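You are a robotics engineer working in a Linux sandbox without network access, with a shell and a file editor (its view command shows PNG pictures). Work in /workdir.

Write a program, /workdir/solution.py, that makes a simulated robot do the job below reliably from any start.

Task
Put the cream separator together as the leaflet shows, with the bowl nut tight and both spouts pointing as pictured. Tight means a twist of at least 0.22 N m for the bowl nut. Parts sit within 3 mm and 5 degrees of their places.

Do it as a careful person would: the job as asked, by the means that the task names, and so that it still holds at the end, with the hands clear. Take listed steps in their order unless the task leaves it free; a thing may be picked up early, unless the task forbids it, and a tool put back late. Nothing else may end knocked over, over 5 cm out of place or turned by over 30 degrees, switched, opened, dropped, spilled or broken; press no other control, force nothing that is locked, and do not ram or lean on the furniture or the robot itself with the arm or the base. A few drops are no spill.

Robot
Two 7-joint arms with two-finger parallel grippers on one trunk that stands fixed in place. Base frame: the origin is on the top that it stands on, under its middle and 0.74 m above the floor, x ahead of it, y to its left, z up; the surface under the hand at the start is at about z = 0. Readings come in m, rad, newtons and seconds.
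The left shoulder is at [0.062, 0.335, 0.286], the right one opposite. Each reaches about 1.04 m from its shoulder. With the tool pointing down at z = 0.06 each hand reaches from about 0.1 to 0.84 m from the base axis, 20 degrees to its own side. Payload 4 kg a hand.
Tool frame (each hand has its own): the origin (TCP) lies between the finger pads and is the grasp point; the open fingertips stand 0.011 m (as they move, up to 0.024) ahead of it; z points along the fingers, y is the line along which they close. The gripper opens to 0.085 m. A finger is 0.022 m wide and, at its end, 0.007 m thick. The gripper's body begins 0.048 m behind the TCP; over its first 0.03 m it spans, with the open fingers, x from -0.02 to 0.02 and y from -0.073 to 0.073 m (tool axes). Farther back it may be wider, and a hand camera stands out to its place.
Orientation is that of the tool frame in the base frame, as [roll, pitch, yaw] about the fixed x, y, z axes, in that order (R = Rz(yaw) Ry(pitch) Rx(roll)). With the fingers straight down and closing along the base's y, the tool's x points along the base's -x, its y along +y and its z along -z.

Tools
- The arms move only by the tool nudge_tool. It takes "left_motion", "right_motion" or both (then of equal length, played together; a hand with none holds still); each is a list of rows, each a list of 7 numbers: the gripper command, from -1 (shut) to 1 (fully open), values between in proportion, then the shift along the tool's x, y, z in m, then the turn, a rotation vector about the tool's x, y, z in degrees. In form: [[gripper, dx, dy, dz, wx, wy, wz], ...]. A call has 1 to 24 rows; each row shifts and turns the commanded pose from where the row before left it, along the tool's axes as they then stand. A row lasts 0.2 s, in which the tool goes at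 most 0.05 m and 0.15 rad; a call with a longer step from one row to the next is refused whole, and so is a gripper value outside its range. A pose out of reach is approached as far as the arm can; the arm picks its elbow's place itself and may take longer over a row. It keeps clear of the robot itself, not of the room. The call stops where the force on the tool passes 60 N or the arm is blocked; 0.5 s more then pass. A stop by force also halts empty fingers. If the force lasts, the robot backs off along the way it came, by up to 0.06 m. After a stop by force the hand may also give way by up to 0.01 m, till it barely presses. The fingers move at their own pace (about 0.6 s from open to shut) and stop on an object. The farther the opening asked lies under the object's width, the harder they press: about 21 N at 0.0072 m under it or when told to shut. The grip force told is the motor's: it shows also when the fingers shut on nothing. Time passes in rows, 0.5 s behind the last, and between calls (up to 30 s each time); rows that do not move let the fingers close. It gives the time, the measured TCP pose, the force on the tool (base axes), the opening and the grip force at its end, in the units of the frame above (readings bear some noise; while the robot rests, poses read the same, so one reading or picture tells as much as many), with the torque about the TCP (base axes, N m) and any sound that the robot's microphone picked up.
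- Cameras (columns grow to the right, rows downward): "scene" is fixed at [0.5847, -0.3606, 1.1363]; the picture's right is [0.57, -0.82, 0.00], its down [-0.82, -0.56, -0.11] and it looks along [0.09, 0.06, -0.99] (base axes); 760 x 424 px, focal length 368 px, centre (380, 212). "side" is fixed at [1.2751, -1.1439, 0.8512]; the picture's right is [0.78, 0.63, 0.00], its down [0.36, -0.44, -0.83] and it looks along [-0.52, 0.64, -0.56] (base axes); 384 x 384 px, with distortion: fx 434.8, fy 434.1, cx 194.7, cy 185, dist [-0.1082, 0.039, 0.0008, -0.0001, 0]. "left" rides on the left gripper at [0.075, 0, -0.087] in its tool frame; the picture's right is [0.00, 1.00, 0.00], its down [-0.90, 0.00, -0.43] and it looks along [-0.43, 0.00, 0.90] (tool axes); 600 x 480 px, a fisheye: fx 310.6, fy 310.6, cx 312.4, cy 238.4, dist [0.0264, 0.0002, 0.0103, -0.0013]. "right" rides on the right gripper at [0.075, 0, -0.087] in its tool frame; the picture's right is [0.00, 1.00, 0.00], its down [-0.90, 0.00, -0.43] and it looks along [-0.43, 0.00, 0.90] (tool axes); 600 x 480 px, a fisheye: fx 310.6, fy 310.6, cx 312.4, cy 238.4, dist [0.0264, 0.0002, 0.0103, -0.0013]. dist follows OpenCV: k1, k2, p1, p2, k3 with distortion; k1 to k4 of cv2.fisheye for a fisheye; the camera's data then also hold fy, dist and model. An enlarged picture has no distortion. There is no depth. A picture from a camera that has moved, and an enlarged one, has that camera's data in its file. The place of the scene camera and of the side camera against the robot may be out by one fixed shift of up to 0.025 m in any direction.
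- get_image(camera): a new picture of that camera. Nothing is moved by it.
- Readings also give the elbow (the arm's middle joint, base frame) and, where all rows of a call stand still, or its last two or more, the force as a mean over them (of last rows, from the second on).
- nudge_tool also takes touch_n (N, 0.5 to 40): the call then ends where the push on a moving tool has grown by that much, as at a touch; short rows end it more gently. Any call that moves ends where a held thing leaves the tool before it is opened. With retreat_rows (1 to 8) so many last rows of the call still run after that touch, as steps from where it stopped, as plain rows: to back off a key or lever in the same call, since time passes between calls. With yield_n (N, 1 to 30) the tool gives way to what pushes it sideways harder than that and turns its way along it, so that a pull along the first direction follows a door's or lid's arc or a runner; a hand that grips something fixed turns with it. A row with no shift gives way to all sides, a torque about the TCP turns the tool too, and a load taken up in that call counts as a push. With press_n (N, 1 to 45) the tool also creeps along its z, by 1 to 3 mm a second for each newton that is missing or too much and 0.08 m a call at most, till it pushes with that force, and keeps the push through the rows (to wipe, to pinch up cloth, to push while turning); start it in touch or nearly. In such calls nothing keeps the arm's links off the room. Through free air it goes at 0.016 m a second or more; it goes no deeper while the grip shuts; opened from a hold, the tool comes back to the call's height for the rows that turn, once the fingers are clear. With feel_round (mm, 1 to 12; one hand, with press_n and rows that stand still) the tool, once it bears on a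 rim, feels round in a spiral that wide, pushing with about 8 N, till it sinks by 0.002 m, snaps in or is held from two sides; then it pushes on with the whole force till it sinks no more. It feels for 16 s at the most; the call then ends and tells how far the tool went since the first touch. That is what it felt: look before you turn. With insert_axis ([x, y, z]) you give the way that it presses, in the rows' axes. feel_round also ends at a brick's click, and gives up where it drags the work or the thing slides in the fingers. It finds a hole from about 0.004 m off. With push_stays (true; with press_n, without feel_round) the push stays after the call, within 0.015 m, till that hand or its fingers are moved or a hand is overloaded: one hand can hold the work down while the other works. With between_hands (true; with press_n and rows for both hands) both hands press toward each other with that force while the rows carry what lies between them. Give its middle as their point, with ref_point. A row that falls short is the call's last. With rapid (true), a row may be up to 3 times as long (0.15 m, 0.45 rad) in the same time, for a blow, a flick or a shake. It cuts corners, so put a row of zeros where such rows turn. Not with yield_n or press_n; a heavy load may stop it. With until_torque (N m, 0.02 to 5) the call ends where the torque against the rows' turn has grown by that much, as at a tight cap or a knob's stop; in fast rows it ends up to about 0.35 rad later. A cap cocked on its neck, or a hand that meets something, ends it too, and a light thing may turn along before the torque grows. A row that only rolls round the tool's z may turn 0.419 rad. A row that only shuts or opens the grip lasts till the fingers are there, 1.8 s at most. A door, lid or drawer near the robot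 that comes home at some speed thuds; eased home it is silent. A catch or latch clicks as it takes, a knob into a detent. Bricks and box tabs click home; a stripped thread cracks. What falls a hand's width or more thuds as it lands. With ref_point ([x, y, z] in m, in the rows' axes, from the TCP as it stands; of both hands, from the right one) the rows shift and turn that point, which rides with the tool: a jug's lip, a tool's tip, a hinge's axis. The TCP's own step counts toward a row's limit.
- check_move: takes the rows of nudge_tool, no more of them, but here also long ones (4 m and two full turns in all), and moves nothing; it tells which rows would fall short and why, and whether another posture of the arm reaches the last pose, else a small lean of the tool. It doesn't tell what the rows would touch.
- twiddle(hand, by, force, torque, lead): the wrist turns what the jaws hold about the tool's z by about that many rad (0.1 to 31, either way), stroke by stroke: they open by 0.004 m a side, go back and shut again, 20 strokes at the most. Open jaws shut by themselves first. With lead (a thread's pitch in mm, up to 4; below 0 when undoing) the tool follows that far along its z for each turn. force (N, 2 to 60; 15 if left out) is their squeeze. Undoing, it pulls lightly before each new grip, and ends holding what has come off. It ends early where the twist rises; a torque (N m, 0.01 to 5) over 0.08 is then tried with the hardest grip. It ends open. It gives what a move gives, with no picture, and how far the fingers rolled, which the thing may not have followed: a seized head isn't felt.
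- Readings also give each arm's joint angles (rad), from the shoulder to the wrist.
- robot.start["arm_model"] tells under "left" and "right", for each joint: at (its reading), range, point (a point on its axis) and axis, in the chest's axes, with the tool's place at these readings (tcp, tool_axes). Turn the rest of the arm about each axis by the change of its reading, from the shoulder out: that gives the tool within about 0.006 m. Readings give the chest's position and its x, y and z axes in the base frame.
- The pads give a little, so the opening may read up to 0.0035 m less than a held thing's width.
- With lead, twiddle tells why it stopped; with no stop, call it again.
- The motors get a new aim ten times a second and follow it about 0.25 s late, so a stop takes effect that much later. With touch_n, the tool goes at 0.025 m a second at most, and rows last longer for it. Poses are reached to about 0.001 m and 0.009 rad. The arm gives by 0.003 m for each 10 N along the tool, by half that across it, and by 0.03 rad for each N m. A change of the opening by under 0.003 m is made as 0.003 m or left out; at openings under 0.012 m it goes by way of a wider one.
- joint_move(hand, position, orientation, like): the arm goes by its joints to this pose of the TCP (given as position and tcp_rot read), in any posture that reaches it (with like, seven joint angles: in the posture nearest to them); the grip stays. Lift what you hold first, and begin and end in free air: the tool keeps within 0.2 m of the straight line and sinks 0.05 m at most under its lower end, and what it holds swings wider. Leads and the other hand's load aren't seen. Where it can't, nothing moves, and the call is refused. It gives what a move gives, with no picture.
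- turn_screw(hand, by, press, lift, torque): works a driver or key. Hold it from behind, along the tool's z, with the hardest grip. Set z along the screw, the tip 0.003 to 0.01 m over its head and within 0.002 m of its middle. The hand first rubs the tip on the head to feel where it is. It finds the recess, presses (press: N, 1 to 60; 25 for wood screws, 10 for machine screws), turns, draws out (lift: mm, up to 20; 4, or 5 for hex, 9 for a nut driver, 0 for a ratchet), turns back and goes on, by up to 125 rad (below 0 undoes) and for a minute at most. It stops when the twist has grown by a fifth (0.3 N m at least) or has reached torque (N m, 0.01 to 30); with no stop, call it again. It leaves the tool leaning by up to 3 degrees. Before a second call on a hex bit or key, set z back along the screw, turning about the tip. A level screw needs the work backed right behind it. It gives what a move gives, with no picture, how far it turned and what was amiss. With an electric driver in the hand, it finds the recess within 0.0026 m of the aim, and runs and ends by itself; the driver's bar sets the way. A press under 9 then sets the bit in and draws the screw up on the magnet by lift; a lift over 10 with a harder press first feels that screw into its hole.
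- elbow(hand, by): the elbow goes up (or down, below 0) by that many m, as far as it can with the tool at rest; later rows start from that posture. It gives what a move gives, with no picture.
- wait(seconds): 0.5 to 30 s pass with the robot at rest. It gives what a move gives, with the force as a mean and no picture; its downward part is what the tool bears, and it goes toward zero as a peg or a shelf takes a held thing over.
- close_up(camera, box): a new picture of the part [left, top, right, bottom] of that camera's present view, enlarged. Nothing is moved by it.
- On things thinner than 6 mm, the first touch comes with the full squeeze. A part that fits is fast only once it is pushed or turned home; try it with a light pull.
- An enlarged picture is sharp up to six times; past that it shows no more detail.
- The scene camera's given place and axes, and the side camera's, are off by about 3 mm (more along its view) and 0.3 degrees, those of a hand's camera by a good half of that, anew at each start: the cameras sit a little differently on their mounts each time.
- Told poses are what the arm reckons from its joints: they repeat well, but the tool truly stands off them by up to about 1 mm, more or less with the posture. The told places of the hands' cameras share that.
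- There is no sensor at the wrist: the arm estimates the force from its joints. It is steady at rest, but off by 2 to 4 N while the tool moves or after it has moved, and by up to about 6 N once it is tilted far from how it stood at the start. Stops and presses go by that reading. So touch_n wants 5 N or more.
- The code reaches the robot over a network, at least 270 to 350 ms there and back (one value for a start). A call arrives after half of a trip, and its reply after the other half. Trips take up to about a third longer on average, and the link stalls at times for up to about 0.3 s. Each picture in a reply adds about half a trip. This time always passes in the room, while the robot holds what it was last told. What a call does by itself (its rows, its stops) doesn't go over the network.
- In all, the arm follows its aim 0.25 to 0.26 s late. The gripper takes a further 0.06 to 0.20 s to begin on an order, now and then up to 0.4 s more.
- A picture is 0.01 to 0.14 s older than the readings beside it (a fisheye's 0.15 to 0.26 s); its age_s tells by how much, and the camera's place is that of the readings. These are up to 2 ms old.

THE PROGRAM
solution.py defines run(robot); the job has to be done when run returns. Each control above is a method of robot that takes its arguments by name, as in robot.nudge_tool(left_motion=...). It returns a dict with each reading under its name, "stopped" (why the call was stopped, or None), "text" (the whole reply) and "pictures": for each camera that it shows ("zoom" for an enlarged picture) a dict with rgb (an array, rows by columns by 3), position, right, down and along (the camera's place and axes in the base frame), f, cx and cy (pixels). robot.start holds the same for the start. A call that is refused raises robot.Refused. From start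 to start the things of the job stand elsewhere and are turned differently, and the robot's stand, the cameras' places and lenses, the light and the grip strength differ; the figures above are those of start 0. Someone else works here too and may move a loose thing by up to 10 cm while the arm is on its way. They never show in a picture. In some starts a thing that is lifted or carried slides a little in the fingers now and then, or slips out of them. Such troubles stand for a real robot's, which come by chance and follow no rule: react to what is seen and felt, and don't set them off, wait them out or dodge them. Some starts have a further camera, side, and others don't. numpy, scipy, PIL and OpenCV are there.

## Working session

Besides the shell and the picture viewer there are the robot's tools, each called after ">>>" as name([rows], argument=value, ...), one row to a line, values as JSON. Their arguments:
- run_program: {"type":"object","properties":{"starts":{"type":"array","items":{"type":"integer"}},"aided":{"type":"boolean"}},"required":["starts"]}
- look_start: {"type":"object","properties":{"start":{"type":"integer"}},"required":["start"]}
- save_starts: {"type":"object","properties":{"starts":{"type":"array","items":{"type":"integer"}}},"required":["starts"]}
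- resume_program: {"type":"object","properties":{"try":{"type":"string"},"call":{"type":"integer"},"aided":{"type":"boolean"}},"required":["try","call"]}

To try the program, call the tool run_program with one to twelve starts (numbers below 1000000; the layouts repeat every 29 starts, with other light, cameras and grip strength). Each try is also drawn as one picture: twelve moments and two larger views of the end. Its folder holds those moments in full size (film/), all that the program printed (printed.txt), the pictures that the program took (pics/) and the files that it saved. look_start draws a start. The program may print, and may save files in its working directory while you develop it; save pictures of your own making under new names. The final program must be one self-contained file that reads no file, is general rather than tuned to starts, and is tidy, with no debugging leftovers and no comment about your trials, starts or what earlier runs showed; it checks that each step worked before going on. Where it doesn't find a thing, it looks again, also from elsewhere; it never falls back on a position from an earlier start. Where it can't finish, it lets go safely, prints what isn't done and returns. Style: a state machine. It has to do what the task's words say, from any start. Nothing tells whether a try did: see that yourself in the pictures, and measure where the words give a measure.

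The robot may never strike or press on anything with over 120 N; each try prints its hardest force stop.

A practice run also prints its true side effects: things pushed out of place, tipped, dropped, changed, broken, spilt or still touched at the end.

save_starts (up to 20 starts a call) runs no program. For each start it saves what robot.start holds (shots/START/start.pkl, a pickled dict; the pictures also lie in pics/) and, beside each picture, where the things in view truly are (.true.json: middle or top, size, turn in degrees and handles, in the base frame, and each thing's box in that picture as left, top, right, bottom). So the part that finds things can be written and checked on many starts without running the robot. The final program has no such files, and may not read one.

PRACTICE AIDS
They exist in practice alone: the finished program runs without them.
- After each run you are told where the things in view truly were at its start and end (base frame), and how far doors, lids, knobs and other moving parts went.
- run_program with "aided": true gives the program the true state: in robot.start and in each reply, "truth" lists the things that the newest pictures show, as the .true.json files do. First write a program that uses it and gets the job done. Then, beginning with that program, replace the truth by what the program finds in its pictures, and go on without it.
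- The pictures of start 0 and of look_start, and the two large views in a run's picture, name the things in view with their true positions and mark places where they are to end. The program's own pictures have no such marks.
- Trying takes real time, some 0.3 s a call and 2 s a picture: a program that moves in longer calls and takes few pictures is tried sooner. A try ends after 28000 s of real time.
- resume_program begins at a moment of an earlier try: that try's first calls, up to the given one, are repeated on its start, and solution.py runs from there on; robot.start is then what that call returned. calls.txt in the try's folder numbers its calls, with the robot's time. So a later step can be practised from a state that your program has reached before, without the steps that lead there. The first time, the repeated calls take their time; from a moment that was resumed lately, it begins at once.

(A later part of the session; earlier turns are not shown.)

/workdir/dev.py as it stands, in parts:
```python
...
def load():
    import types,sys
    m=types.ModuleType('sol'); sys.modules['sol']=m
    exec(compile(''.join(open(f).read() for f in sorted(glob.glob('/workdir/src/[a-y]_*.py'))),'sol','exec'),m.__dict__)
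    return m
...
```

```bash
cd /workdir; cat src/e_job.py
```

```text
# ----------------------------------------------------------- state machine

PARKS = {"right": (np.array([0.48, -0.50, 0.36]), attitude(135)), "left": (np.array([0.40, 0.40, 0.36]), attitude(135))}
POSTURES = {"right": [0.53, 0.33, 1.13, 1.45, -0.3, 1.55, -2.56], "left": [0.36, 0.66, -0.38, 0.99, 0.23, 1.53, 2.46]}
LOOKOUTS = [("right", -0.62), ("right", -0.41), ("right", -0.19), ("left", 0.0), ("left", 0.21)]
YAWS = range(15, 276, 15)
LEANING_YAWS = range(150, 181, 15)
NUT_TORQUE = 0.35
THREAD_PITCH = 2.0
PATIENCE = 9        # how often a state may be entered for one part


class State(Enum):
    PREPARE = auto()
    SURVEY = auto()
    CALIBRATE = auto()
    CHOOSE = auto()
    SEARCH = auto()
    LOCATE = auto()
    APPROACH = auto()
    LOOSEN = auto()
    PICK = auto()
    SET_DOWN = auto()
    READ_SOCKET = auto()
    CARRY = auto()
    ALIGN = auto()
    INSERT = auto()
    TIGHTEN = auto()
    RELEASE = auto()
    VERIFY = auto()
    RECOVER = auto()
    GIVE_UP = auto()
    FINISH = auto()
    END = auto()


@dataclass
class Grasp:
    """How a hand takes a part (side: which stretch of a wall), and its yaw when it puts the part down."""
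    hand: Hand
    yaw: float
    side: int
    final_yaw: float


class Assembly:
    """The job. Each state is a method of its name that gives the next state."""

    def __init__(self, robot):
        self.robot = robot
        self.right, self.left = Hand(robot, "right"), Hand(robot, "left")
        self.hand = self.right
        self.loose, self.built = [], []
        self.spots = []         # flat places on which parts have stood
        self.index = 0          # the step at hand
        self.part = self.grasp = None
        self.held = None        # the part's pose in the tool's frame
        self.key = None         # the turn of its tube or socket from the hand's yaw
        self.failed = None      # the state that was interrupted
        self.tries = Counter()
        self.bad_yaws = []

    def run(self, state=State.PREPARE):
        while state is not State.END:
            self.tries[state] += 1
            if self.tries[State.GIVE_UP] > 3:
                break
            if self.tries[state] > PATIENCE:
                self.tries[State.GIVE_UP] += 1
                state = State.GIVE_UP
            try:
                state = getattr(self, state.name.lower())()
            except (Interrupted, self.robot.Refused):
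                self.failed, state = self.failed if state is State.RECOVER else state, State.RECOVER
        missing = [step.name for step in STEPS[self.index:]]
        print("Not done: " + ", ".join(missing) if missing else "The separator is assembled.")

    # -- what is where

    @property
    def step(self):
        step, part = STEPS[self.index], self.part
        on_peg = step.shape is GASKET and part in self.loose and part.pose.foot[2] == LEVELS[2]
        return LOOSENING if on_peg else step

    @property
    def stand(self):
        return self.built[0]

    @property
    def guide(self):
        return next(part for part in self.built if part.shape is self.step.guide)

    @property
    def wanted(self):
        """How many parts of each shape should still lie about."""
        return Counter([STAND] * (not self.built) + [step.shape for step in STEPS[self.index:]])

    def obstacles(self, but=None):
        return np.vstack([part.points() for part in self.built + self.loose if part is not but] + [np.zeros((1, 3))])

    def on_axis(self, height):
        """The place on the stand's axis at a height (mm) above the table."""
        return at_height(self.guide.pose.foot, height * MM)

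    def hover(self):
        """The place of the held part's foot just above all that is built."""
        seat = self.on_axis(0)
        return at_height(seat, headroom(self.obstacles(), seat, self.part.extent + 0.02) + 0.014)

    def held_pose(self):
        return Pose(self.hand.place + self.hand.axes @ self.held.foot, self.hand.axes @ self.held.axis)

    def shortfall(self):
        """How far the held part is above the end of its way."""
        return self.held_pose().foot[2] - (self.step.seat + self.step.short) * MM

    def is_seated(self, pose):
        step = self.step
        rise = pose.foot[2] - step.seat * MM
        lowest = -1.9 * MM if step.shape is DISC and self.tries[State.RECOVER] else -4 * MM
        return (pose.support > 0.45 and apart(pose.foot, self.guide.pose.foot) < 3 * MM and rise > lowest
                and rise + step.shape.radius * np.sin(np.radians(pose.tilt)) < 4.5 * MM)

    def tube_error(self, turned):
        return wrap(self.stand.turn + self.step.tube - turned)

    # -- moving about

    def use(self, hand):
        if hand is not self.hand:
            self.fly(*PARKS[self.hand.side])
            self.hand = hand

    def fly(self, place, axes):
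        """Takes the working hand to a pose, over everything on the way."""
        hand, points = self.hand, self.obstacles()
        pace = 0.025 if self.held else 0.04
        way, levels = hand.way([(place, axes)], pace), []
        for point, frame in way:
            levels.append(headroom(points, point, 0.075 if frame[2, 2] < -0.9 else 0.16) + 0.044)
            if self.held:
                foot = point + frame @ self.held.foot
                levels[-1] = max(levels[-1], headroom(points, foot, self.part.extent + 0.02) + point[2] - foot[2] + 0.014)
        levels = np.minimum(np.maximum.accumulate(levels), np.maximum.accumulate(levels[::-1])[::-1])
        stops = [(at_height(point, max(point[2], level)), frame) for (point, frame), level in zip(way, levels)]
        hand.travel(*stops[int(levels[0] < hand.place[2]):], (place, axes), pace=pace)

    def rise(self):
        """Takes the working hand straight up, out of what is around it."""
        hand = self.hand
        level = max(headroom(self.obstacles(), hand.place, 0.055) + 0.04, hand.place[2] + 0.02)
        hand.follow(hand.way([(at_height(hand.place, min(level, 0.42)), hand.axes)], 0.012))

    def let_go(self):
        self.held = None
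        self.hand.grip((self.step.width + 11) * MM)
        self.rise()
        self.hand.opening = FULLY_OPEN

    def grasp_pose(self, pose, yaw, side):
        """The pose of the TCP for taking the present step's part, which is at a pose."""
        step, frame = self.step, swing(UP, pose.axis)
        axes = attitude(yaw, step.lean) if step.lean or pose.tilt < 4 else frame @ attitude(yaw)
        tips = pose.along(step.tips * MM) + side * step.wall * MM * frame @ attitude(yaw)[:, 1]
        corner = np.array([np.sign(step.lean) * PAD_WIDTH / 2, 0, fingertips(step.width * MM)])
        return tips - axes @ corner, axes

    def pose_for(self, foot):
        """The pose of the TCP that puts the held part upright, with its foot at a place."""
        axes = attitude(self.grasp.final_yaw, self.step.lean)
        axes = swing(axes @ self.held.axis, UP) @ axes
        return foot - axes @ self.held.foot, axes

    def plan(self, hand):
        """The hand's grasp of the part with the most room, among those that it can bring where the part has to go."""
        step, part, options = self.step, self.part, []
        others = self.obstacles(part)
        fetched = self.free_spot() - part.pose.foot + 0.13 * UP if hand is self.left else np.zeros(3)
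        for yaw in LEANING_YAWS if step.shape is GASKET else YAWS:
            final = 145 if step.lean else yaw
            if step.tube is not None and hand is self.right:
                final = wrap(yaw + self.tube_error(part.turn) - 145) + 145
            for side in (1, -1) if step.wall else (0,):
                place, axes = self.grasp_pose(part.pose, yaw, side)
                reached = hand.reaches(place + 0.08 * UP, axes) and hand.reaches(place + fetched, axes)
                if reached and YAWS[0] <= final <= YAWS[-1]:
                    slope = part.pose.axis @ attitude(yaw)[:, 1]
                    merit = (min(clearance(others, place, axes, (step.width + 16) * MM), 0.012)
                             - 0.1 * (side * slope if side else abs(slope))
                             - 0.006 * sum(abs(yaw - bad) < 25 for bad in self.bad_yaws)
                             - 2e-5 * (abs(final - 180) + abs(final - yaw)))
                    options.append((merit, Grasp(hand, yaw, side, final)))
        return max(options, key=lambda option: option[0], default=(0, None))[1]

    def free_spot(self):
        """A flat place within the right hand's reach, with the most room for the part."""
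        part, others = self.part, self.obstacles(self.part)

        def room(spot):
            own = part.points() - part.pose.foot + spot.pose.foot
            return min(np.hypot(*(others - point)[:, :2].T).min() for point in own)

        spots = [spot for spot in self.spots if spot.shape.radius >= min(part.shape.radius, 0.05)
                 and self.right.reaches(spot.pose.along(0.12), DOWN)]
        return max(spots, key=room, default=part).pose.foot

    # -- looking

    def picture_of(self, part, margin):
        return self.hand.view(part.middle, 1.1 * np.hypot(part.extent, part.shape.height / 3) + margin)

    def look_at(self, part, yaw, distance=0.14, margin=8 * MM):
        """Goes above a part and takes a picture of it."""
        axes = attitude(yaw)
        place = self.hand.stance(part.top, axes, max(distance, 2.0 * part.extent))
        place[2] = max(place[2], headroom(self.obstacles(), place, 0.075) + 0.044)
        self.fly(place, axes)
        return self.picture_of(part, margin)

    def scan(self, lookout, yaw):
        """What may be seen of the wanted parts on a stretch of the table."""
        side, y = lookout
        self.use(self.right if side == "right" else self.left)
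        self.fly(self.hand.stance(np.array([0.55, y, 0]), attitude(yaw), 0.42, 5), attitude(yaw))
        return [sighting for x in (0.45, 0.65)
                for sighting in sightings(self.hand.view(np.array([x, y, 0.02]), 0.17), self.wanted)]

    def measure(self, part):
        """Measures a loose part anew from where the hand is; tells whether it was there."""
        shape, view = part.shape, self.picture_of(part, 12 * MM)
        pose = view.fit(shape, [part.pose], reach=12 * MM, depth=15 * MM, lean=3.0)
        if shape is GASKET or pose.support < 0.6:
            tipped = view.fit(shape, part.pose.tipped(0), reach=12 * MM, depth=12 * MM, lean=10.0)
            pose = max(pose, tipped, key=lambda pose: pose.support)
        level = LEVELS[np.abs(LEVELS - pose.foot[2]).argmin()]
        if abs(level - pose.foot[2]) < 3 * MM and pose.tilt < 3:
            flat = view.fit(shape, [Pose(at_height(pose.foot, level))], 2 * MM, 0, slack=0.3 * MM, lean=0.3)
            if flat.support > pose.support - 0.15:
                pose = Pose(at_height(flat.foot, level), support=flat.support)
        if credit(view, shape, pose) < 0.45:
            return False
        part.pose = pose
        if shape in SPOUTS:
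            measure_turn(view, part)
        return True

    def measure_guide(self):
        """Measures the part that the held one is centred on; tells whether it showed."""
        guide = self.guide
        behind = [(part.shape, part.pose) for part in self.built if part is not guide]
        behind.append((self.part.shape, self.held_pose()))
        view = self.hand.view(guide.top, guide.shape.radius + 0.012)
        pose = view.fit(guide.shape, [guide.pose], depth=0, slack=1.5 * MM, lean=0.5, behind=behind)
        if pose.support > 0.5:
            guide.pose = pose
        return pose.support > 0.3

    def follow_stand(self):
        """Looks for the stand round about its last place; tells whether it has been moved."""
        guide = self.guide
        self.hand.travel((at_height(self.hand.place, max(self.hand.place[2], guide.top[2] + 0.16)), self.hand.axes))
        view = self.hand.view(guide.top, 0.16)
        pose = view.fit(guide.shape, [guide.pose], reach=0.11, depth=0.02, slack=1.5 * MM, lean=0.5)
        moved = pose.support > 0.5 and apart(pose.foot, guide.pose.foot) > 4 * MM
        if moved:
            shift = at_height(pose.foot - guide.pose.foot, 0)
            for part in self.built:
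                part.pose = replace(part.pose, foot=part.pose.foot + shift)
        return moved

    # -- states

    def prepare(self):
        """Raises both hands and brings the arms into the postures that the work needs."""
        for hand in (self.right, self.left):
            hand.follow(hand.way([(at_height(hand.place, max(hand.place[2], 0.38)), hand.axes)], 0.04))
            if abs(hand.joints[6] - POSTURES[hand.side][6]) > 2 or self.tries[State.PREPARE] > 1:
                self.unwind(hand)
        self.left.travel(PARKS["left"])
        return State.SURVEY

    def unwind(self, hand):
        hand.read(self.robot.joint_move(hand=hand.side, position=at_height(PARKS[hand.side][0], 0.40).tolist(),
                                        orientation=[np.pi, 0, np.pi], like=POSTURES[hand.side]))

    def survey(self):
        """Finds the stand and the parts."""
        yaw = 90 if self.tries[State.SURVEY] % 2 else 180
        found = sort_out([sighting for lookout in LOOKOUTS for sighting in self.scan(lookout, yaw)], self.wanted, [])
        if not any(part.shape is STAND for part in found):
            return State.SURVEY
        self.built = [part for part in found if part.shape is STAND]
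        self.loose = [part for part in found if part.shape is not STAND]
        self.spots = [Part(part.shape, Pose(at_height(part.pose.foot, LEVELS[1]))) for part in self.loose
                      if part.pose.foot[2] < LEVELS[1] + 5 * MM and part.shape is not PLUG]
        return State.CALIBRATE

    def calibrate(self):
        """Looks at the stand from four sides, which tells how the camera sits on the right hand."""
        self.use(self.right)
        stand, seen = self.stand, []
        for yaw, distance in ((20, 0.18), (110, 0.18), (190, 0.29), (270, 0.18)):
            view = self.look_at(stand, yaw, distance)
            pose = view.fit(STAND, [stand.pose], reach=0.01, lean=0.3)
            if pose.support > 0.4:
                seen.append((view, pose.along(STAND.height)))
        if len(seen) < 3:
            self.built = []
            return State.SURVEY
        self.right.mount += solve_mount(seen, STAND.height)
        for yaw in (270, 225, 180):
            view = self.look_at(stand, yaw, 0.2, margin=0.05)
            pose = view.fit(STAND, [stand.pose], reach=0.01, lean=0.3)
            if pose.support > 0.4:
                stand.pose = pose
                if measure_turn(view, stand):
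                    return State.CHOOSE
        return State.CALIBRATE

    def choose(self):
        """Chooses the part for the step at hand."""
        if self.index == len(STEPS):
            return State.FINISH
        shape = STEPS[self.index].shape
        parts = [part for part in self.loose if part.shape is shape]
        self.part = min(parts, key=lambda part: apart(part.pose.foot, self.stand.pose.foot),
                        default=Part(shape, Pose(self.stand.pose.foot)))
        return State.LOCATE if parts else State.SEARCH

    def search(self):
        """Looks for a part that isn't where it was: first near there, then all over the table, then from elsewhere."""
        lost, round_ = self.part, self.tries[State.SEARCH]
        self.loose = [part for part in self.loose if part is not lost]
        seen = [(0.5, part) for part in self.loose]
        for number, lookout in enumerate(sorted(LOOKOUTS, key=lambda lookout: abs(lookout[1] - lost.pose.foot[1]))):
            seen += self.scan(lookout, 90 if round_ % 2 else 180)
            self.loose = sort_out(seen, self.wanted, self.built)
            if number + 1 >= round_ and sum(part.shape is lost.shape for part in self.loose) == self.wanted[lost.shape]:
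                return State.CHOOSE
        if round_ == 1 and self.tries[State.CARRY]:
            return State.VERIFY
        return State.CHOOSE if round_ < 3 else State.GIVE_UP

    def locate(self):
        """Goes above the part, measures it and decides how to take it."""
        step, part = self.step, self.part
        self.grasp = self.plan(self.right) or self.plan(self.left)
        if not self.grasp:
            return State.GIVE_UP
        self.use(self.grasp.hand)
        hand, axes = self.hand, attitude(self.grasp.yaw)
        hand.opening = FULLY_OPEN
        height = 0.045 + 0.6 * step.wall * MM + 0.015 * min(self.tries[State.SEARCH], 2)
        self.fly(part.top + height * UP + self.grasp.side * step.wall * MM * axes[:, 1], axes)
        if not self.measure(part):
            return State.SEARCH
        self.grasp = self.plan(hand)
        return State.APPROACH if self.grasp else State.LOCATE

    def approach(self):
        """Lowers the open fingers round the part, and checks that it is between them."""
        step, part, hand = self.step, self.part, self.hand
        place, axes = self.grasp_pose(part.pose, self.grasp.yaw, self.grasp.side)
        hand.opening = min((step.width + 14) * MM, FULLY_OPEN)
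        above = place + UP * (part.shape.height - step.tips * MM + 0.012)
        if hand.is_at(above, axes, 0.08, 17):
            hand.travel((at_height(above, max(above[2], hand.place[2] - 0.01)), axes), (above, axes))
        else:
            self.fly(above, axes)
        hand.settle(above, axes, 2 * MM)
        if not hand.feel(place):
            hand.settle(place, axes, 1.2 * MM)
        if not hand.is_at(place, axes, 4 * MM, 3):
            raise Interrupted("something is in the fingers' way")
        if self.tries[State.APPROACH] % 3:
            view = self.picture_of(part, 5 * MM)
            pose = view.fit(part.shape, [part.pose], reach=6 * MM, depth=0, slack=2 * MM, lean=3.0)
            if pose.support < 0.35 or apart(pose.foot, part.pose.foot) > 3.5 * MM:
                self.rise()
                return State.LOCATE
        return State.LOOSEN if step is LOOSENING else State.PICK

    def loosen(self):
        """The gasket is too soft to carry by its outside, and its peg fills it. It is
        raised and set down off the peg's middle, which lays a stretch of its wall free."""
        part, hand = self.part, self.hand
        aside = hand.axes[:, 1]
        tipping, pivot = turn(np.cross(UP, aside), 9), part.pose.foot + 22 * MM * aside
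        hand.grip(57.5 * MM)
        raised, axes = pivot + tipping @ (hand.place - pivot) - 0.3 * MM * UP, tipping @ hand.axes
        for place in (raised, raised + 6.5 * MM * aside - 2 * MM * UP):
            hand.follow(hand.way([(place, axes)], 3 * MM))
        hand.grip(FULLY_OPEN)
        part.pose = Pose(part.pose.foot + 6 * MM * aside - 0.5 * MM * UP, tipping @ UP)
        return State.LOCATE

    def pick(self):
        """Shuts the fingers, checks their opening and lifts the part."""
        step, part, hand = self.step, self.part, self.hand
        hand.grip(0)
        if not max(step.width - 5, 1.5) * MM < hand.width < (step.width + 5) * MM:
            self.let_go()
            self.bad_yaws.append(self.grasp.yaw)
            return State.LOCATE
        foot = (part.pose.foot - hand.place) @ hand.axes
        foot[1] = -self.grasp.side * step.wall * MM
        self.held, hand.hold = Pose(foot, part.pose.axis @ hand.axes), hand.width
        self.key = None if part.shape is BOTTOM else part.turn - hand.yaw
        self.loose.remove(part)
        if part.shape is NUT and apart(part.pose.foot, self.stand.pose.foot) < 0.01 and self.shortfall() < 2 * MM:
            return State.TIGHTEN
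        hand.travel((hand.place + 0.03 * UP, hand.axes), pace=0.008)
        return State.CARRY

    def set_down(self):
        """Sets the held part down: near the right hand if the left one has fetched it, else where it came from."""
        hand, part = self.hand, self.part
        foot = self.free_spot() if hand is self.left else part.pose.foot
        self.grasp.final_yaw = self.grasp.yaw
        place, axes = self.pose_for(foot)
        self.fly(place + 0.03 * UP, axes)
        hand.feel(place - 5 * MM * UP, 2.5 * MM)
        part.pose = Pose(foot)
        self.loose.append(part)
        self.let_go()
        return State.CHOOSE

    def read_socket(self):
        """Shows the bowl bottom's underside to the left camera, to see how its square socket is turned."""
        hand, other = self.right, self.left
        self.fly(at_height(hand.place, 0.26), hand.axes)
        hand.travel((np.array([0.52, -0.30, 0.30]), attitude(90, 60)))
        readings = []
        for lean in (70, 80):
            guess, axes = self.held_pose(), attitude(270, lean)
            other.follow(other.way([(other.stance(guess.foot, axes, 0.20), axes)], 0.04))
            view = other.view(guess.foot, 0.045)
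            pose = view.fit(BOTTOM, [guess], reach=0.01, depth=0.008)
            frame = swing(hand.axes @ -UP, pose.axis) @ hand.axes @ DOWN
            angle, clarity = view.square_turn(pose.foot, frame, 8 * MM)
            readings.append((clarity * pose.support, angle))
            if clarity > 0.6 and pose.support > 0.45:
                break
        other.travel(PARKS["left"])
        self.key = max(readings)[1]
        self.grasp.final_yaw = 180 + wrap(self.stand.turn - self.key, 90)
        hand.travel((hand.place, attitude(135)))
        return State.CARRY

    def carry(self):
        """Takes the part above the stand and measures where it has to go."""
        step, hand = self.step, self.hand
        if hand is self.left:
            return State.SET_DOWN
        if self.key is None:
            return State.READ_SOCKET
        if step.tube is not None:
            self.grasp.final_yaw += self.tube_error(self.key + self.grasp.final_yaw)
        place, axes = self.pose_for(self.hover())
        if step.wall and not step.lean:
            place = at_height(hand.stance(self.guide.top, axes, 0.2, 6), place[2] + 0.01)
        self.fly(place, axes)
        if not self.measure_guide() and self.follow_stand():
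            return State.CARRY
        return State.ALIGN

    def align(self):
        """Measures how the part sits in the fingers, and sets it upright above its place."""
        step, hand = self.step, self.hand
        place, axes = self.pose_for(self.hover())
        if not hand.is_at(place, axes, 0.01, 5):
            hand.travel((at_height(place, hand.place[2]), axes), pace=0.02)
        seen = Part(step.shape, self.held_pose(), self.key + hand.yaw)
        view = self.picture_of(Part(step.shape, seen.pose), 6 * MM)
        pose = view.fit(step.shape, [seen.pose], reach=6 * MM, slack=2 * MM, lean=10.0 if step.lean else 3.0)
        if pose.support < 0.55:
            view = self.picture_of(seen, 20 * MM)
            slid = view.fit(step.shape, seen.pose.tipped(step.tips * MM), reach=15 * MM, depth=15 * MM, lean=10.0)
            pose = slid if slid.support > pose.support + 0.1 else pose
        if pose.support < 0.35:
            return State.SET_DOWN
        self.held = Pose((pose.foot - hand.place) @ hand.axes, pose.axis @ hand.axes)
        seen.pose = pose
        if step.tube is not None and measure_turn(self.picture_of(seen, 0), seen, spread=6):
            self.key = seen.turn - hand.yaw
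            self.grasp.final_yaw += self.tube_error(self.key + self.grasp.final_yaw)
        place, axes = self.pose_for(self.hover())
        if Pose(place, -axes[:, 2]).tilt > abs(step.lean) + 20:
            return State.SET_DOWN
        hand.travel((place, axes), pace=0.02)
        return State.INSERT

    def insert(self):
        """Lowers the part by touch. If it stops short, it is eased in, or else lifted and measured again."""
        step, hand = self.step, self.hand
        gate = self.pose_for(self.on_axis(step.gate + 4))
        end = self.pose_for(self.on_axis(step.seat + step.short - (0 if step.shape is GASKET else 7)))[0]
        if not hand.feel(gate[0]):
            hand.settle(*gate, 0.6 * MM)
            hand.feel(end, 2 * MM)
        if self.shortfall() > 4 * MM and not step.wall:
            self.ease_in(end)
        if self.shortfall() > 4 * MM:
            hand.travel((at_height(hand.place, self.pose_for(self.hover())[0][2]), hand.axes), pace=0.012)
            if step.shape is BOTTOM:
                self.key = None
            return State.CARRY if self.tries[State.INSERT] % 3 else State.SET_DOWN
        return State.TIGHTEN if step.shape is NUT else State.RELEASE

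    def ease_in(self, end):
        """Feels round for the opening, and turns the bowl bottom to and fro on its spindle."""
        hand = self.hand
        for roll in (0, 12, -24) if self.step.shape is BOTTOM else (0,):
            if self.shortfall() > 4 * MM:
                if roll:
                    steps = [hand.row(rotation=(0, 0, np.sign(roll) * 1.5))] * int(abs(roll) / 1.5)
                    hand.play(steps, press_n=6, until_torque=0.15)
                hand.play([hand.row()] * 3, press_n=10, feel_round=3)
                hand.feel(at_height(hand.place, end[2]), 2 * MM)

    def tighten(self):
        """Screws the nut down until its twist has risen to the torque."""
        hand = self.hand
        hand.hold = None
        for _ in range(6):
            stop = hand.read(self.robot.twiddle(hand=hand.side, by=31, lead=THREAD_PITCH, torque=NUT_TORQUE))
            if "torque asked for" in stop and self.held_pose().foot[2] < (self.step.seat + 3) * MM:
                return State.RELEASE
        self.let_go()
        return State.GIVE_UP

    def release(self):
        self.part.pose = Pose(self.on_axis(self.step.seat))
        self.loose.append(self.part)
        self.let_go()
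        return State.VERIFY

    def verify(self):
        """Checks that the part sits in its place. One that sits askew is taken off again."""
        step, part = self.step, self.part
        self.use(self.right)
        seat, found = Pose(self.on_axis(step.seat)), []
        post = [(other.shape, other.pose) for other in self.built if other.shape is BOTTOM]
        if part not in self.loose:
            self.loose.append(part)
        first = float(np.clip(self.hand.yaw, 60, 240))
        for yaw in (first, first + (80 if first < 160 else -80)):
            part.pose = seat
            view = self.look_at(part, yaw)
            pose = view.fit(part.shape, [seat], reach=8 * MM, depth=12 * MM, lean=5.0, behind=post)
            if pose.support < 0.6 or not self.is_seated(pose):
                higher = Pose(self.on_axis((step.seat + step.gate) / 2)).tipped(0)
                askew = view.fit(part.shape, higher, 12 * MM, (step.gate - step.seat + 10) * MM / 2, 0.02, 10.0, post)
                pose = askew if askew.support > pose.support + 0.1 else pose
            part.pose = pose
            pointing = step.tube is None or (measure_turn(view, part) and abs(self.tube_error(part.turn)) < 3)
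            if self.is_seated(pose) and pointing:
                part.pose = Pose(at_height(pose.foot, step.seat * MM))
                self.loose.remove(part)
                self.built.append(part)
                self.index += 1
                self.tries.clear()
                self.bad_yaws.clear()
                return State.CHOOSE
            found.append(pose)
        part.pose = max(found, key=lambda pose: pose.support)
        disc_below = step.shape is DISC and part.pose.foot[2] < (step.seat - 1.9) * MM
        return State.SEARCH if part.pose.support < 0.45 or disc_below else State.LOCATE

    def recover(self):
        """After a move that ended early: draws back and tries again, or looks for a part that has slipped out."""
        hand = self.hand
        if self.held and not hand.hold:
            self.part.pose = self.held_pose()
            self.let_go()
            return State.VERIFY if apart(self.part.pose.foot, self.stand.pose.foot) < 0.02 else State.SEARCH
        self.rise()
        if self.held:
            return self.failed if self.failed in (State.SET_DOWN, State.GIVE_UP) else State.CARRY
        if self.tries[State.RECOVER] % 3 == 0:
            hand.travel((at_height(hand.place, 0.38), hand.axes))
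            self.unwind(hand)
        if self.failed in (State.LOCATE, State.APPROACH, State.LOOSEN, State.PICK, State.SET_DOWN):
            self.bad_yaws.append(self.grasp.yaw)
            return State.CHOOSE
        return State.VERIFY if self.failed is State.RELEASE else self.failed

    def give_up(self):
        """Puts down what is in the hand."""
        if self.held:
            self.set_down()
        return State.FINISH

    def finish(self):
        """Takes the hand clear of the work."""
        self.fly(*PARKS[self.hand.side])
        return State.END


def run(robot):
    Assembly(robot).run()
```

```bash
cd /workdir; cat x/a.py x/debug.py; cat src/b_parts.py; cat src/c_hand.py
```

```text
PATIENCE = 4
def run(robot):
    job = Assembly(_Robot(robot))
    pick = int(abs(robot.start['left_position'][0] * 1e4) + abs(robot.start['right_position'][1] * 1e4)) % 4
    off = [0, 10, 25, 40][pick]
    note('experiment: socket off by', off)
    _rs = Assembly.read_socket
    def rs(self):
        nxt = _rs(self)
        if self.tries[State.READ_SOCKET] == 1: self.grasp.final_yaw += off
        return nxt
    Assembly.read_socket = rs
    _ease = Assembly.ease_in
    def ease(self, end):
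        hand = self.hand
        note('ease_in from', self.shortfall() * 1e3, float(hand.yaw))
        if self.step.shape is BOTTOM:
            for _ in range(2):
                if self.shortfall() > 4 * MM:
                    hand.play([hand.row(rotation=(0, 0, 2.2))] * 24, press_n=6, until_torque=0.2)
                    note('rolled', self.shortfall() * 1e3, float(hand.yaw))
                    hand.feel(at_height(hand.place, end[2]), 2 * MM)
        if self.shortfall() > 4 * MM: _ease(self, end)
    Assembly.ease_in = ease
    _ch = Assembly.choose
    def ch(self):
        if self.index == 1: self.index = 12
        return _ch(self)
    Assembly.choose = ch
    _seated, _short, _ins = Assembly.is_seated, Assembly.shortfall, Assembly.insert
    Assembly.is_seated = lambda self, pose: _seated(self, pose) or (self.index >= 15 and pose.support > 0.3)
    Assembly.shortfall = lambda self: _short(self) - (4 * MM if self.index >= 15 else 0)
    def ins(self):
        nxt = _ins(self)
        if self.step.shape is PLUG and nxt is State.RELEASE:
            hand = self.hand
            hand.feel(hand.place - 0.012 * UP, 2 * MM)
            note('plug', (self.held_pose().foot - self.on_axis(self.step.seat)) * 1e3)
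            hand.view(self.held_pose().along(0.02), 0.03)
            hand.play([hand.row()] * 8, press_n=15)
            hand.view(self.held_pose().along(0.02), 0.03)
        return nxt
    Assembly.insert = ins
    job.run()
import os, pickle, sys, time, traceback
np.set_printoptions(precision=1, suppress=True, linewidth=250)
_log = open('log.txt', 'w'); _JOB = []; _N = [0]; _CALLS = [0]; _LAST = [{}]
def note(*a):
    s = ' '.join('%.2f' % x if isinstance(x, float) else str(x) for x in a)
    _log.write('[%d] %s\n' % (_CALLS[0], s)); _log.flush()
def _name(shape): return next(n for n, s in globals().items() if s is shape)
_fit = View.fit
def _spy(view, shape, guesses, *a, **k):
    pose = _fit(view, shape, guesses, *a, **k)
    who = sys._getframe(1).f_code.co_name
    if who != 'sightings':
        note('  fit', who, _name(shape), 'd', (pose.foot - guesses[0].foot) * 1e3, 'at', pose.foot * 1e3, 'tilt %.1f' % pose.tilt, pose.support)
        os.makedirs('ov', exist_ok=True)
        im = view.rgb[..., ::-1].copy()
        pts, tg = view.edges_of(shape, pose, k.get('behind', ()))
        if len(pts) > 2:
            uv, n = view.normals(pts, tg); off = view.nearest_edges(uv, n, 2.5)
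            for (u, v), o in zip(uv, off):
                cv2.circle(im, (int(u * 8), int(v * 8)), 12, (0, 255, 0) if abs(o) < 1.8 else (0, 0, 255), -1, cv2.LINE_AA, 3)
        name = 'ov/%03d_%s_%d' % (_CALLS[0], who, _JOB[0].index)
        while os.path.exists(name + '.jpg'): name += 'b'
        cv2.imwrite(name + '.jpg', im)
        pic = {**view.source, 'rgb': cv2.imencode('.jpg', view.rgb, [1, 97])[1]}
        h = _JOB[0].hand
        pickle.dump(dict(pic=pic, mount=view.mount, shape=_name(shape), guesses=[(g.foot, g.axis) for g in guesses], pose=(pose.foot, pose.axis), support=pose.support,
                         hand=(h.place, h.axes, h.width), args=a[:4], kw={a: b for a, b in k.items() if a != 'behind'},
                         behind=[(_name(sh), p.foot, p.axis) for sh, p in k.get('behind', ())]), open(name + '.pkl', 'wb'))
    return pose
View.fit = _spy
_mt = measure_turn
def measure_turn(view, part, **k):
    ok = _mt(view, part, **k)
    if sys._getframe(1).f_code.co_name != 'sightings': note('  turn', _name(part.shape), ok, float(part.turn))
    return ok
_sq = View.square_turn
def _sq2(*a):
    r = _sq(*a); note('  square', *r); return r
View.square_turn = _sq2
_vinit = View.__init__
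def _vi(self, picture, mount, *a, **k):
    _vinit(self, picture, mount, *a, **k); self.source, self.mount = picture, mount.copy()
View.__init__ = _vi
class _Robot:
    def __init__(s, r): s._r = r; s.start = r.start; s.Refused = r.Refused
    def __getattr__(s, n):
        f = getattr(s._r, n)
        def g(**k):
            _CALLS[0] += 1
            try: r = f(**k)
            except s.Refused as e:
                note('  REFUSED', n, str(e)[:300]); raise
            t = r.get('text', '')
            if 'right_position' in r: _LAST[0] = r
            stop = str(r.get('stopped') or '')
            if 'changed by as much' in stop: note('  touch', np.array(r['right_position']) * 1e3, np.array(r['right_ft_force']))
            elif stop: note('  STOP', n, stop[:200])
            if n == 'twiddle': note('  twiddle', t[t.find('fingers rolled'):][:300].replace('\n', ' | '), np.array(r['right_position']) * 1e3)
            elif 'feel_round' in k or 'press_n' in k: note('  press', {a: b for a, b in k.items() if 'motion' not in a}, np.array(r['right_position']) * 1e3, r['right_tcp_rot'], r['right_ft_force'], ' | '.join(l for l in t.split('\n') if not l.startswith(('left_', 'right_', 'chest', 'time')))[:400])
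            else:
                for w in ('thud', 'click', 'crack', 'sound', 'short by'):
                    if w in t:
                        i = t.index(w); note('  TEXT', n, t[max(0, i - 100):i + 60].replace('\n', ' ')); break
            return r
        return g
def _trace(name):
    f = getattr(Assembly, name)
    def g(self):
        _JOB[:] = [self]
        i = self.index
        try: nxt = f(self)
        except Interrupted as e:
            note('%s(%d) INTERRUPTED' % (name, i), str(e)[:120], self.hand.place * 1e3, 'w %.1f' % (self.hand.width * 1e3), self.hand.joints); raise
        more = []
        if name == 'locate' and self.grasp: more = [self.grasp.hand.side, self.grasp.yaw, self.grasp.side, float(self.grasp.final_yaw)]
        if name == 'pick': more = ['w %.1f' % (self.hand.width * 1e3)]
        if name == 'insert' and self.held: more = [(self.held_pose().foot - self.on_axis(self.step.seat)) * 1e3, 'w %.1f' % (self.hand.width * 1e3)]
        if name == 'calibrate': more = [self.right.mount * 1e3]
        if name in ('survey', 'search'): more = ['%s %d,%d,%d' % (_name(p.shape), *p.pose.foot * 1e3) for p in self.loose]
        note('%s(%d) -> %s t=%.0f' % (name, i, nxt.name, _LAST[0].get('time', 0)), *more)
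        return nxt
    setattr(Assembly, name, g)
for _s in State:
    if _s is not State.END: _trace(_s.name.lower())
def run(robot):
    Assembly(_Robot(robot)).run()


# ------------------------------------------------------------------- parts

def vessel(height, inside):
    """Cross-section of a part with a skirt, that stacks on the rim of the one below."""
    return [(55, 0), (58, 0), (58, 12), (53.8, 12), (53.8, height), (51.8, height), *inside, (55, 10)]


STAND = Shape([(0, 60), (54, 60), (54, 81.5), (48.8, 81.5), (48.8, 70), (12, 70), (12, 75.5), (0, 75.5)],
              rings=[(53.6, 81.5), (48.8, 81.5), (11.8, 75.5)], colour="red", patches=[(30, 70), (51, 81.5)])
BOTTOM = Shape([(0, 0), (31, 0), (31, 7), (25, 7), (25, 14), (23.5, 15), (8, 15), (8, 85), (6.4, 87), (0, 87)],
               rings=[(30.6, 7), (23.4, 15.2), (25, 14), (6.4, 86.8), (31, 1)], walls=[(8, 22, 72)],
               colour="steel", patches=[(17, 15)])
GASKET = Shape([(25.7, 0), (30.5, 0), (30.5, 4), (25.7, 4)],
               rings=[(30.4, 3.5), (26, 3.4), (25.6, 0.6), (30.4, 0.6)], colour="black", patches=[(28.2, 4)])
DISTRIBUTOR = Shape([(8.6, 0), (23.5, 0), (23.5, 2), (14, 12.4), (10.8, 12.4), (10.8, 42.5), (9.6, 44.5), (8.6, 44.5)],
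                    rings=[(23.4, 2.2), (14, 12.4), (8.6, 44.4), (9.6, 44.5)], walls=[(10.8, 16, 40)],
                    colour="brass", patches=[(19, 7)])
DISC = Shape([(22, 0), (24.5, 0), (24.5, 1.7), (14.4, 12), (11.4, 12), (11.4, 10.5)],
             rings=[(24.4, 1.7), (14.4, 12), (11.4, 12)], colour="steel", patches=[(19.5, 6.8)])
COPPER = Shape([(22, 0), (24.5, 0), (24.5, 2), (14.5, 12.5), (14.5, 24.7), (11.4, 24.7), (11.4, 10.5)],
               rings=[(24.4, 2), (14.4, 24.7), (11.4, 24.7)], colour="copper", patches=[(19.5, 7.3)])
HOOD = Shape([(26, 0), (30, 0), (30, 34), (18.6, 47.6), (18.6, 57.4), (8.6, 57.4), (8.6, 54), (15, 54), (15, 46),
              (26, 33)],
             rings=[(8.6, 57.4), (17.8, 57.4), (29.8, 33.8), (29.8, 0.8)], walls=[(29.9, 4, 30)],
             colour="steel", patches=[(13, 57.4), (24, 41.2)])
NUT = Shape([(8.4, 0), (17, 0), (17, 13), (15.8, 14.2), (8.4, 14.2)],
            rings=[(8.45, 14.1), (15.9, 14.1), (8.4, 0.3), (16.9, 1.2)], colour="brass", patches=[(12, 14.2)])
SKIM = Shape(vessel(46, [(51.8, 13), (38, 13), (34.7, 30.3), (32.8, 30.3), (35, 10)]),
             rings=[(51.5, 45.1), (53.3, 45.1), (34.6, 29.1), (32.8, 30.2), (57.3, 10.5)],
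             colour="blue", patches=[(44, 13), (51.8, 38)])
CREAM = Shape(vessel(60, [(51.6, 12), (36, 12), (24, 34.8), (21.8, 34.8), (34, 10)]),
              rings=[(51.3, 60), (53, 60), (23.9, 34.2), (21.7, 34.2), (57.6, 1)],
              colour="cream", patches=[(44, 12), (51.6, 50)])
CHAMBER = Shape(vessel(36, [(51.8, 11.5), (26, 11.5), (26, 15.3), (24, 15.3), (24, 11.5), (3.7, 11.5), (3.7, 10)]),
                rings=[(52, 34.6), (53.1, 35.7), (3.8, 10.3), (24, 14.6), (25.8, 14.2), (56.6, 10.4)],
                colour="steel", patches=[(38, 11.5)])
FLOAT = Shape([(0, 0), (22, 0), (22, 11), (6, 11), (6, 23), (0, 23)],
              rings=[(21.7, 11), (5.9, 22), (21.9, 3)], walls=[(6, 13, 21)], colour="white", patches=[(15, 11)])
TANK = Shape([(55, 0), (58, 0), (58, 12), (76.5, 35), (76.5, 69.6), (73.5, 69.6), (73.5, 36), (54, 11.5), (10.2, 11.5),
              (10.2, 31), (8, 31), (6, 25), (6, 10), (55, 10)],
             rings=[(73.5, 69.6), (76.5, 69.6), (54, 11.5), (10.2, 31), (8, 31)], colour="steel", patches=[(35, 11.5)])
PLUG = Shape([(0, 0), (5, 0), (5, 63), (11, 63), (11, 77), (8, 80), (0, 80)],
             rings=[(10.8, 76.2), (10.7, 62.8)], walls=[(11, 64, 75), (5, 22, 55)], colour="black", patches=[(5, 80)])

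# Straight edges of the stand's base plate, with its front (away from the crank) along x.
PLATE = np.array([[(61.7, -62, 7), (61.7, 62, 7)], [(56, 67.8, 7), (-78, 67.8, 7)], [(56, -67.8, 7), (-78, -67.8, 7)],
                  [(-84, -62, 7), (-84, -45, 7)], [(-84, 62, 7), (-84, 45, 7)]]) * MM
# The tops of its spindle, its gear housing and its crank.
GEARS = np.array([(0, 0, 96)] + [(x, y, 100) for x in (-55, -70, -85) for y in (-42, -20, 0, 20, 42)]
                 + [(x, y, 95) for x in (-95, -120, -150) for y in (-45, 0, 45)]) * MM
# The middle line of a spout's tube.
TUBE = np.array([(62, 0, 20.5), (104, 0, 14)]) * MM
TUBE_RADIUS = 7.5 * MM


def tube_edges(eye):
    """The two sides of a spout's tube as the eye sees them, with the tube along x."""
    side = unit(np.cross(TUBE[1] - TUBE[0], eye - TUBE[0])) * TUBE_RADIUS
    return np.array([TUBE + side, TUBE - side])


COLOURS = {
    "red": lambda red, blue, light: red > 0.45,
    "copper": lambda red, blue, light: red > 0.35 and blue < -0.3,
    "brass": lambda red, blue, light: blue < -0.25,
    "steel": lambda red, blue, light: red < 0.45 and blue > -0.7,
    "white": lambda red, blue, light: red < 0.4 and blue > -0.5 and light > 4.2,
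    "cream": lambda red, blue, light: red < 0.4 and blue < -0.1,
    "blue": lambda red, blue, light: blue > red + 0.1,
    "black": lambda red, blue, light: red < 0.45 and blue > -0.6 and light < 4.9,
}


@dataclass(frozen=True)
class Step:
    """One picture of the leaflet. Heights are those of the part's foot above the table, in mm."""
    name: str
    shape: Shape
    seat: float             # where it ends
    gate: float             # where it begins to fit closely
    guide: Shape = STAND    # what it is centred on
    width: float = 0.0      # thickness between the pads
    tips: float = 0.0       # height of the fingertips above its foot
    wall: float = 0.0       # radius of the wall, for a part that is taken by its wall
    lean: float = 0.0       # degrees by which the hand leans to pass the bowl's post
    tube: float = None      # degrees from the stand's front to the spout's tube
    short: float = 0.0      # how far above its seat the hand's straight way ends


LOOSENING = Step("gasket", GASKET, 83, 92, width=61, tips=-2.5)
STEPS = [
    Step("bowl bottom", BOTTOM, 76.3, 96, width=16, tips=28),
    Step("gasket", GASKET, 83, 92, width=5.5, tips=-1.5, wall=27.7, lean=-50, short=10.3),
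    Step("distributor", DISTRIBUTOR, 90.3, 163, width=21.6, tips=17),
    *[Step(f"cone disc {n + 1}", DISC, 94 + 3.25 * n, 135, width=49, tips=-3, short=0 if n else 3) for n in range(6)],
    Step("top disc", COPPER, 113.3, 135, width=29, tips=14.5),
    Step("hood", HOOD, 86.8, 125, width=60, tips=18),
    Step("bowl nut", NUT, 144, 163, width=34, tips=3, short=11.6),
    Step("skim milk spout", SKIM, 73.6, 82, width=3, tips=34, wall=52.7, tube=-55),
    Step("cream spout", CREAM, 111.7, 120, SKIM, width=3, tips=42, wall=52.5, tube=55),
    Step("float chamber", CHAMBER, 163.7, 172, CREAM, width=3, tips=19, wall=52.7),
    Step("float", FLOAT, 174, 179, CHAMBER, width=12, tips=13),
    Step("tank", TANK, 191.7, 200, CHAMBER, width=4, tips=46, wall=75),
    Step("plug", PLUG, 203, 223, TANK, width=22, tips=62),
]


# ------------------------------------------------------------------- hands

DOWN = np.diag([-1.0, 1.0, -1.0])
FULLY_OPEN = 85 * MM
PAD_WIDTH = 22 * MM
CAMERA_IN_TOOL = np.array([0.075, 0.0, -0.087])
SHOULDERS = {"right": np.array([0.062, -0.335, 0.286]), "left": np.array([0.062, 0.335, 0.286])}


def attitude(yaw, lean=0.0):
    """Tool axes with the fingers down and the camera facing yaw; lean raises the camera's gaze."""
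    return turn(UP, yaw) @ DOWN @ turn([0, 1, 0], -lean)


def tip_and_yaw(axes):
    """Tool axes as a tipping of the fingers (rotation vector) and a yaw within the wrist's range."""
    tip = swing(-UP, axes[:, 2])
    return Rotation.from_matrix(tip).as_rotvec(), wrap(bearing(-(tip.T @ axes)[:, 0]) - 137) + 137


def fingertips(width):
    """How far the fingertips stand ahead of the TCP at an opening."""
    return np.interp(width / MM, [16, 34, 49, 61, 85], [24.0, 23.0, 21.0, 18.4, 11.0]) * MM


def gripper_boxes(width):
    """The gripper at an opening as boxes in the tool's frame: six for the fingers, four for the body."""
    w, tip = width / 2 / MM, fingertips(width) / MM
    finger = [((-11, w, tip - 38), (11, w + 8, tip)),
              ((-14, w, tip - 46), (14, w + 22, tip - 34)),
              ((-18, w, tip - 62), (18, w + 33, tip - 44))]
    body = [((-20, 0, -110), (20, 62 + w / 4, tip - 68)), ((-20, -62 - w / 4, -110), (20, 0, tip - 68)),
            ((-45, -45, -340), (45, 45, -76)), ((60, -16, -110), (92, 16, -72))]
    return np.array(finger + [((a, -e, c), (d, -b, f)) for (a, b, c), (d, e, f) in finger] + body) * MM


class Interrupted(Exception):
    """A move ended early, or the hand lost what it held."""


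class Hand:
    """One arm with its gripper and its camera."""

    def __init__(self, robot, side):
        self.robot, self.side = robot, side
        self.mount = np.zeros(6)
        self.opening = FULLY_OPEN
        self.hold = None    # the width of what the fingers hold
        self.read(robot.start)
        self.lens = robot.start["pictures"][side]
        self.lens_axes = self.axes.T @ np.array([self.lens[k] for k in ("right", "down", "along")]).T

    def read(self, reply):
        """Takes over the readings of a reply; gives the reason if the call was stopped."""
        self.place = np.array(reply[f"{self.side}_position"], float)
        self.axes = Rotation.from_euler("xyz", reply[f"{self.side}_tcp_rot"]).as_matrix()
        self.width = reply[f"{self.side}_width"]
        self.joints = np.array(reply[f"{self.side}_joint angles"], float)
        stop = reply.get("stopped") or ""
        if self.hold and ("left the tool" in stop or self.width < max(self.hold - 4 * MM, self.hold / 2)):
            self.hold = None
            raise Interrupted("the part left the fingers")
        return stop

    @property
    def yaw(self):
        return tip_and_yaw(self.axes)[1]

    def reaches(self, place, axes):
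        return np.linalg.norm(place - 0.31 * axes[:, 2] - SHOULDERS[self.side]) < 0.71

    def is_at(self, place, axes, within, degrees):
        twist = np.degrees(Rotation.from_matrix(self.axes.T @ axes).magnitude())
        return np.linalg.norm(place - self.place) < within and twist < degrees

    def row(self, shift=(0, 0, 0), rotation=(0, 0, 0)):
        return [2 * self.opening / FULLY_OPEN - 1, *map(float, shift), *map(float, rotation)]

    def play(self, rows, **options):
        return self.read(self.robot.nudge_tool(**{f"{self.side}_motion": rows}, **options))

    def way(self, stops, pace):
        """Poses (place, axes) that lead from the present one through the stops, up to pace metres apart."""
        poses = [(self.place, self.axes)]
        for goal, goal_axes in stops:
            start, (tip, yaw), (goal_tip, goal_yaw) = poses[-1][0], tip_and_yaw(poses[-1][1]), tip_and_yaw(goal_axes)
            angle = np.hypot(np.radians(goal_yaw - yaw), np.linalg.norm(goal_tip - tip))
            count = int(max(np.linalg.norm(goal - start) / pace, angle / 0.13)) + 1
            for share in np.arange(1, count + 1) / count:
                tipping = Rotation.from_rotvec(tip + share * (goal_tip - tip)).as_matrix()
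                poses.append((start + share * (goal - start), tipping @ attitude(yaw + share * (goal_yaw - yaw))))
        return poses

    def follow(self, poses, **options):
        """Moves along poses; gives the reason if it didn't get to their end."""
        for first in range(0, len(poses) - 1, 24):
            leg = poses[first:first + 25]
            rows = [self.row((goal - place) @ axes, Rotation.from_matrix(axes.T @ goal_axes).as_rotvec(degrees=True))
                    for (place, axes), (goal, goal_axes) in zip(leg, leg[1:])]
            stop = self.play(rows, **options)
            if stop or not self.is_at(*leg[-1], 10 * MM, 6):
                return stop or "out of reach"
        return ""

    def travel(self, *stops, pace=0.04):
        """Moves through free air."""
        stop = self.follow(self.way([*stops, stops[-1]], pace))
        if stop:
            raise Interrupted(stop)

    def settle(self, place, axes, within):
        """Corrects the pose until the readings are there."""
        for _ in range(3):
            if not self.is_at(place, axes, within, 1.0):
                self.travel((place, axes), pace=0.02)

    def feel(self, place, pace=4.5 * MM, force=6.0):
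        """Moves to a place unless it touches something; tells whether it did."""
        return bool(self.follow(self.way([(place, self.axes)], pace), touch_n=force))

    def grip(self, opening):
        self.opening, self.hold = float(min(opening, FULLY_OPEN)), None
        self.play([self.row()])

    def stance(self, target, axes, distance, slant=15.0):
        """The place from which the camera sees the target at a distance, slant degrees off the tool's z."""
        return target - axes @ (CAMERA_IN_TOOL + distance * turn([0, 1, 0], -slant) @ UP)

    def view(self, centre, radius):
        """An enlarged picture of what lies within the radius of a point."""
        place, axes = self.place, self.axes
        right, down, along = (axes @ self.lens_axes).T
        camera = Camera({**self.lens, "position": place + axes @ CAMERA_IN_TOOL,
                         "right": right, "down": down, "along": along}, self.mount)
        uv = camera.pixels(centre + radius * np.vstack([camera.axes.T[:2], -camera.axes.T[:2]]))
        side = int(np.clip(np.ptp(uv, axis=0).max(), 90, camera.size.min()))
        corner = np.clip((uv.min(0) + uv.max(0) - side) / 2, 0, camera.size - side).astype(int)
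        reply = self.robot.close_up(camera=self.side, box=[*corner.tolist(), *(corner + side).tolist()])
        fingers = gripper_boxes(self.width)[:6] + np.array([-1.5 * MM, 1.5 * MM])[:, None]
        return View(reply["pictures"]["zoom"], self.mount,
                    lambda points, eye: in_boxes((points - place) @ axes, (eye - place) @ axes, fingers))
```

```bash
cd /workdir; ls runs/027_start15; cat runs/027_start15/log.txt | cut -c1-220
```

```text
calls.txt
film
film.png
log.txt
ov
pics
printed.txt
solution.py
[0] experiment: socket off by 25
[3] prepare(0) -> SURVEY t=7
[19] survey(0) -> CALIBRATE t=55 DISC 678,-486,23 DISC 590,-559,23 TANK 448,150,10 DISC 675,-563,23 DISC 671,-641,23 DISC 593,-481,23 DISC 586,-637,23 DISTRIBUTOR 508,-477,10 GASKET 685,-330,23 HOOD 504,-555,9 BOTTOM 512
[22]   fit calibrate STAND d [ 0.5 -1.3  2.4] at [ 544.5 -188.5    2.2] tilt 0.2 0.80
[24]   fit calibrate STAND d [ 0.3 -0.8  2. ] at [ 544.2 -188.1    1.7] tilt 0.3 0.77
[26]   fit calibrate STAND d [-0.  -1.3  2.4] at [ 543.9 -188.6    2.1] tilt 0.3 0.58
[28]   fit calibrate STAND d [-0.1 -1.9  2. ] at [ 543.8 -189.2    1.7] tilt 0.2 0.72
[30]   fit calibrate STAND d [-0.4 -1.3  0.4] at [ 543.5 -188.6    0.1] tilt 0.3 0.77
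[30]   turn STAND True 1.00
[30] calibrate(0) -> CHOOSE t=84 [ 0.6 -1.3  1.4 -1.  -2.1 -0.4]
[30] choose(0) -> LOCATE t=84
[32]   fit measure BOTTOM d [-0.2 -0.7 -0. ] at [ 512.  -400.6   10.7] tilt 0.1 0.78
[32]   fit measure BOTTOM d [-0.1  0.   0.2] at [ 511.8 -400.6   10.2] tilt 0.1 0.78
[32] locate(0) -> APPROACH t=89 right 180 0 180.00
[35]   fit approach BOTTOM d [ 0.3 -0.1  0.2] at [ 512.2 -400.7   10.2] tilt 0.2 0.79
[35] approach(0) -> PICK t=96
[37] pick(0) -> CARRY t=100 w 16.0
[37] carry(0) -> READ_SOCKET t=100
[41]   fit read_socket BOTTOM d [-1.1 -7.6  4.4] at [ 519.2 -262.   276.9] tilt 59.3 0.13
[41]   square 1.33 0.83
[43]   fit read_socket BOTTOM d [ -2.5  -3.4 -10. ] at [ 517.7 -257.7  262.5] tilt 59.4 0.21
[43]   square -4.37 0.84
[45] read_socket(0) -> CARRY t=123
[46] carry(0) INTERRUPTED out of reach [ 549.3 -190.8  179.5] w 15.6 [ 0.1  0.6 -0.3  1.5  0.2  1.   0.1]
[47] recover(0) -> CARRY t=128
[48] carry(0) INTERRUPTED out of reach [ 546.2 -187.8  174.7] w 15.6 [ 0.1  0.6 -0.3  1.5  0.2  1.1  0.1]
[49] recover(0) -> CARRY t=130
[50] carry(0) INTERRUPTED out of reach [ 545.8 -187.4  173.3] w 15.6 [ 0.1  0.6 -0.3  1.5  0.2  1.1  0.1]
[51] recover(0) -> CARRY t=133
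[53]   touch [ 512.5 -400.    92.2] [ 0.3 -1.3 -2.4]
[55] set_down(0) -> CHOOSE t=141
[55] give_up(0) -> FINISH t=141
[56] finish(0) -> END t=144
```

```bash
cd /workdir; sed -n 36,60p runs/027_start15/calls.txt | cut -c1-400; python3 - <<'E'
import pickle
for n in (15,0):
    s=pickle.load(open(f'shots/{n}/start.pkl','rb'))
    print(s['right_joint angles'], s['right_position'], s['right_tcp_rot'], s['right_elbow'])
    for j in s['arm_model']['right']['joints'] if 'joints' in s['arm_model']['right'] else []: print(j)
print(s['arm_model']['right'])
E
```

```text
36 97.8 s nudge_tool
37 99.6 s nudge_tool
38 102.5 s nudge_tool
39 106.5 s nudge_tool
40 111.6 s nudge_tool
41 111.9 s close_up
42 113.4 s nudge_tool
43 113.8 s close_up
44 119.5 s nudge_tool
45 122.8 s nudge_tool
46 126.2 s nudge_tool
47 127.5 s nudge_tool
48 129.0 s nudge_tool
49 130.2 s nudge_tool
50 131.8 s nudge_tool
51 133.0 s nudge_tool
52 136.5 s nudge_tool
53 138.0 s nudge_tool
54 139.3 s nudge_tool
55 141.0 s nudge_tool
56 143.8 s nudge_tool
[0.033, 0.318, 0.724, 1.375, -0.209, 1.525, -2.466] [0.4451, -0.5237, 0.3589] [-3.141, 0.0, -3.142] [0.196, -0.3328, 0.6839]
[0.543, 0.483, 1.234, 1.391, -0.454, 1.576, -2.492] [0.4915, -0.4194, 0.345] [-3.141, 0.0, 3.142] [0.2372, -0.234, 0.6559]
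{'at': [0.54297, 0.48363, 1.23377, 1.39173, -0.45396, 1.57673, -2.4932], 'range': [[-3.05433, 3.05433], [-2.19911, 2.19911], [-3.05433, 3.05433], [0.03491, 2.53073], [-3.05433, 3.05433], [-2.04204, 2.04204], [-3.05433, 3.05433]], 'point': [[0.06, -0.33, -0.1283], [0.0628, -0.3346, 0.0], [0.1498, -0.2895, 0.1863], [0.2371, -0.2344, 0.3697], [0.4067, -0.3556, 0.3683], [0.4913, -0.4194, 0.369], [0.4914, -0.4193, 0.2015]], 'axis': [[0.0, 0.0, 1.0], [-0.5167, 0.8561, 0.0], [-0.3981, -0.2403, -0.8853], [0.5445, 0.7148, -0.4389], [-0.7974, 0.6034, -0.0064], [0.6035, 0.7974, -0.0003], [-0.0002, 0.0005, 1.0]], 'slides': [False, False, False, False, False, False, False], 'tcp': [0.4915, -0.4194, 0.0595], 'tool_axes': [[-1.0, -0.0006, -0.0002], [-0.0006, 1.0, -0.0005], [0.0002, -0.0005, -1.0]]}
```

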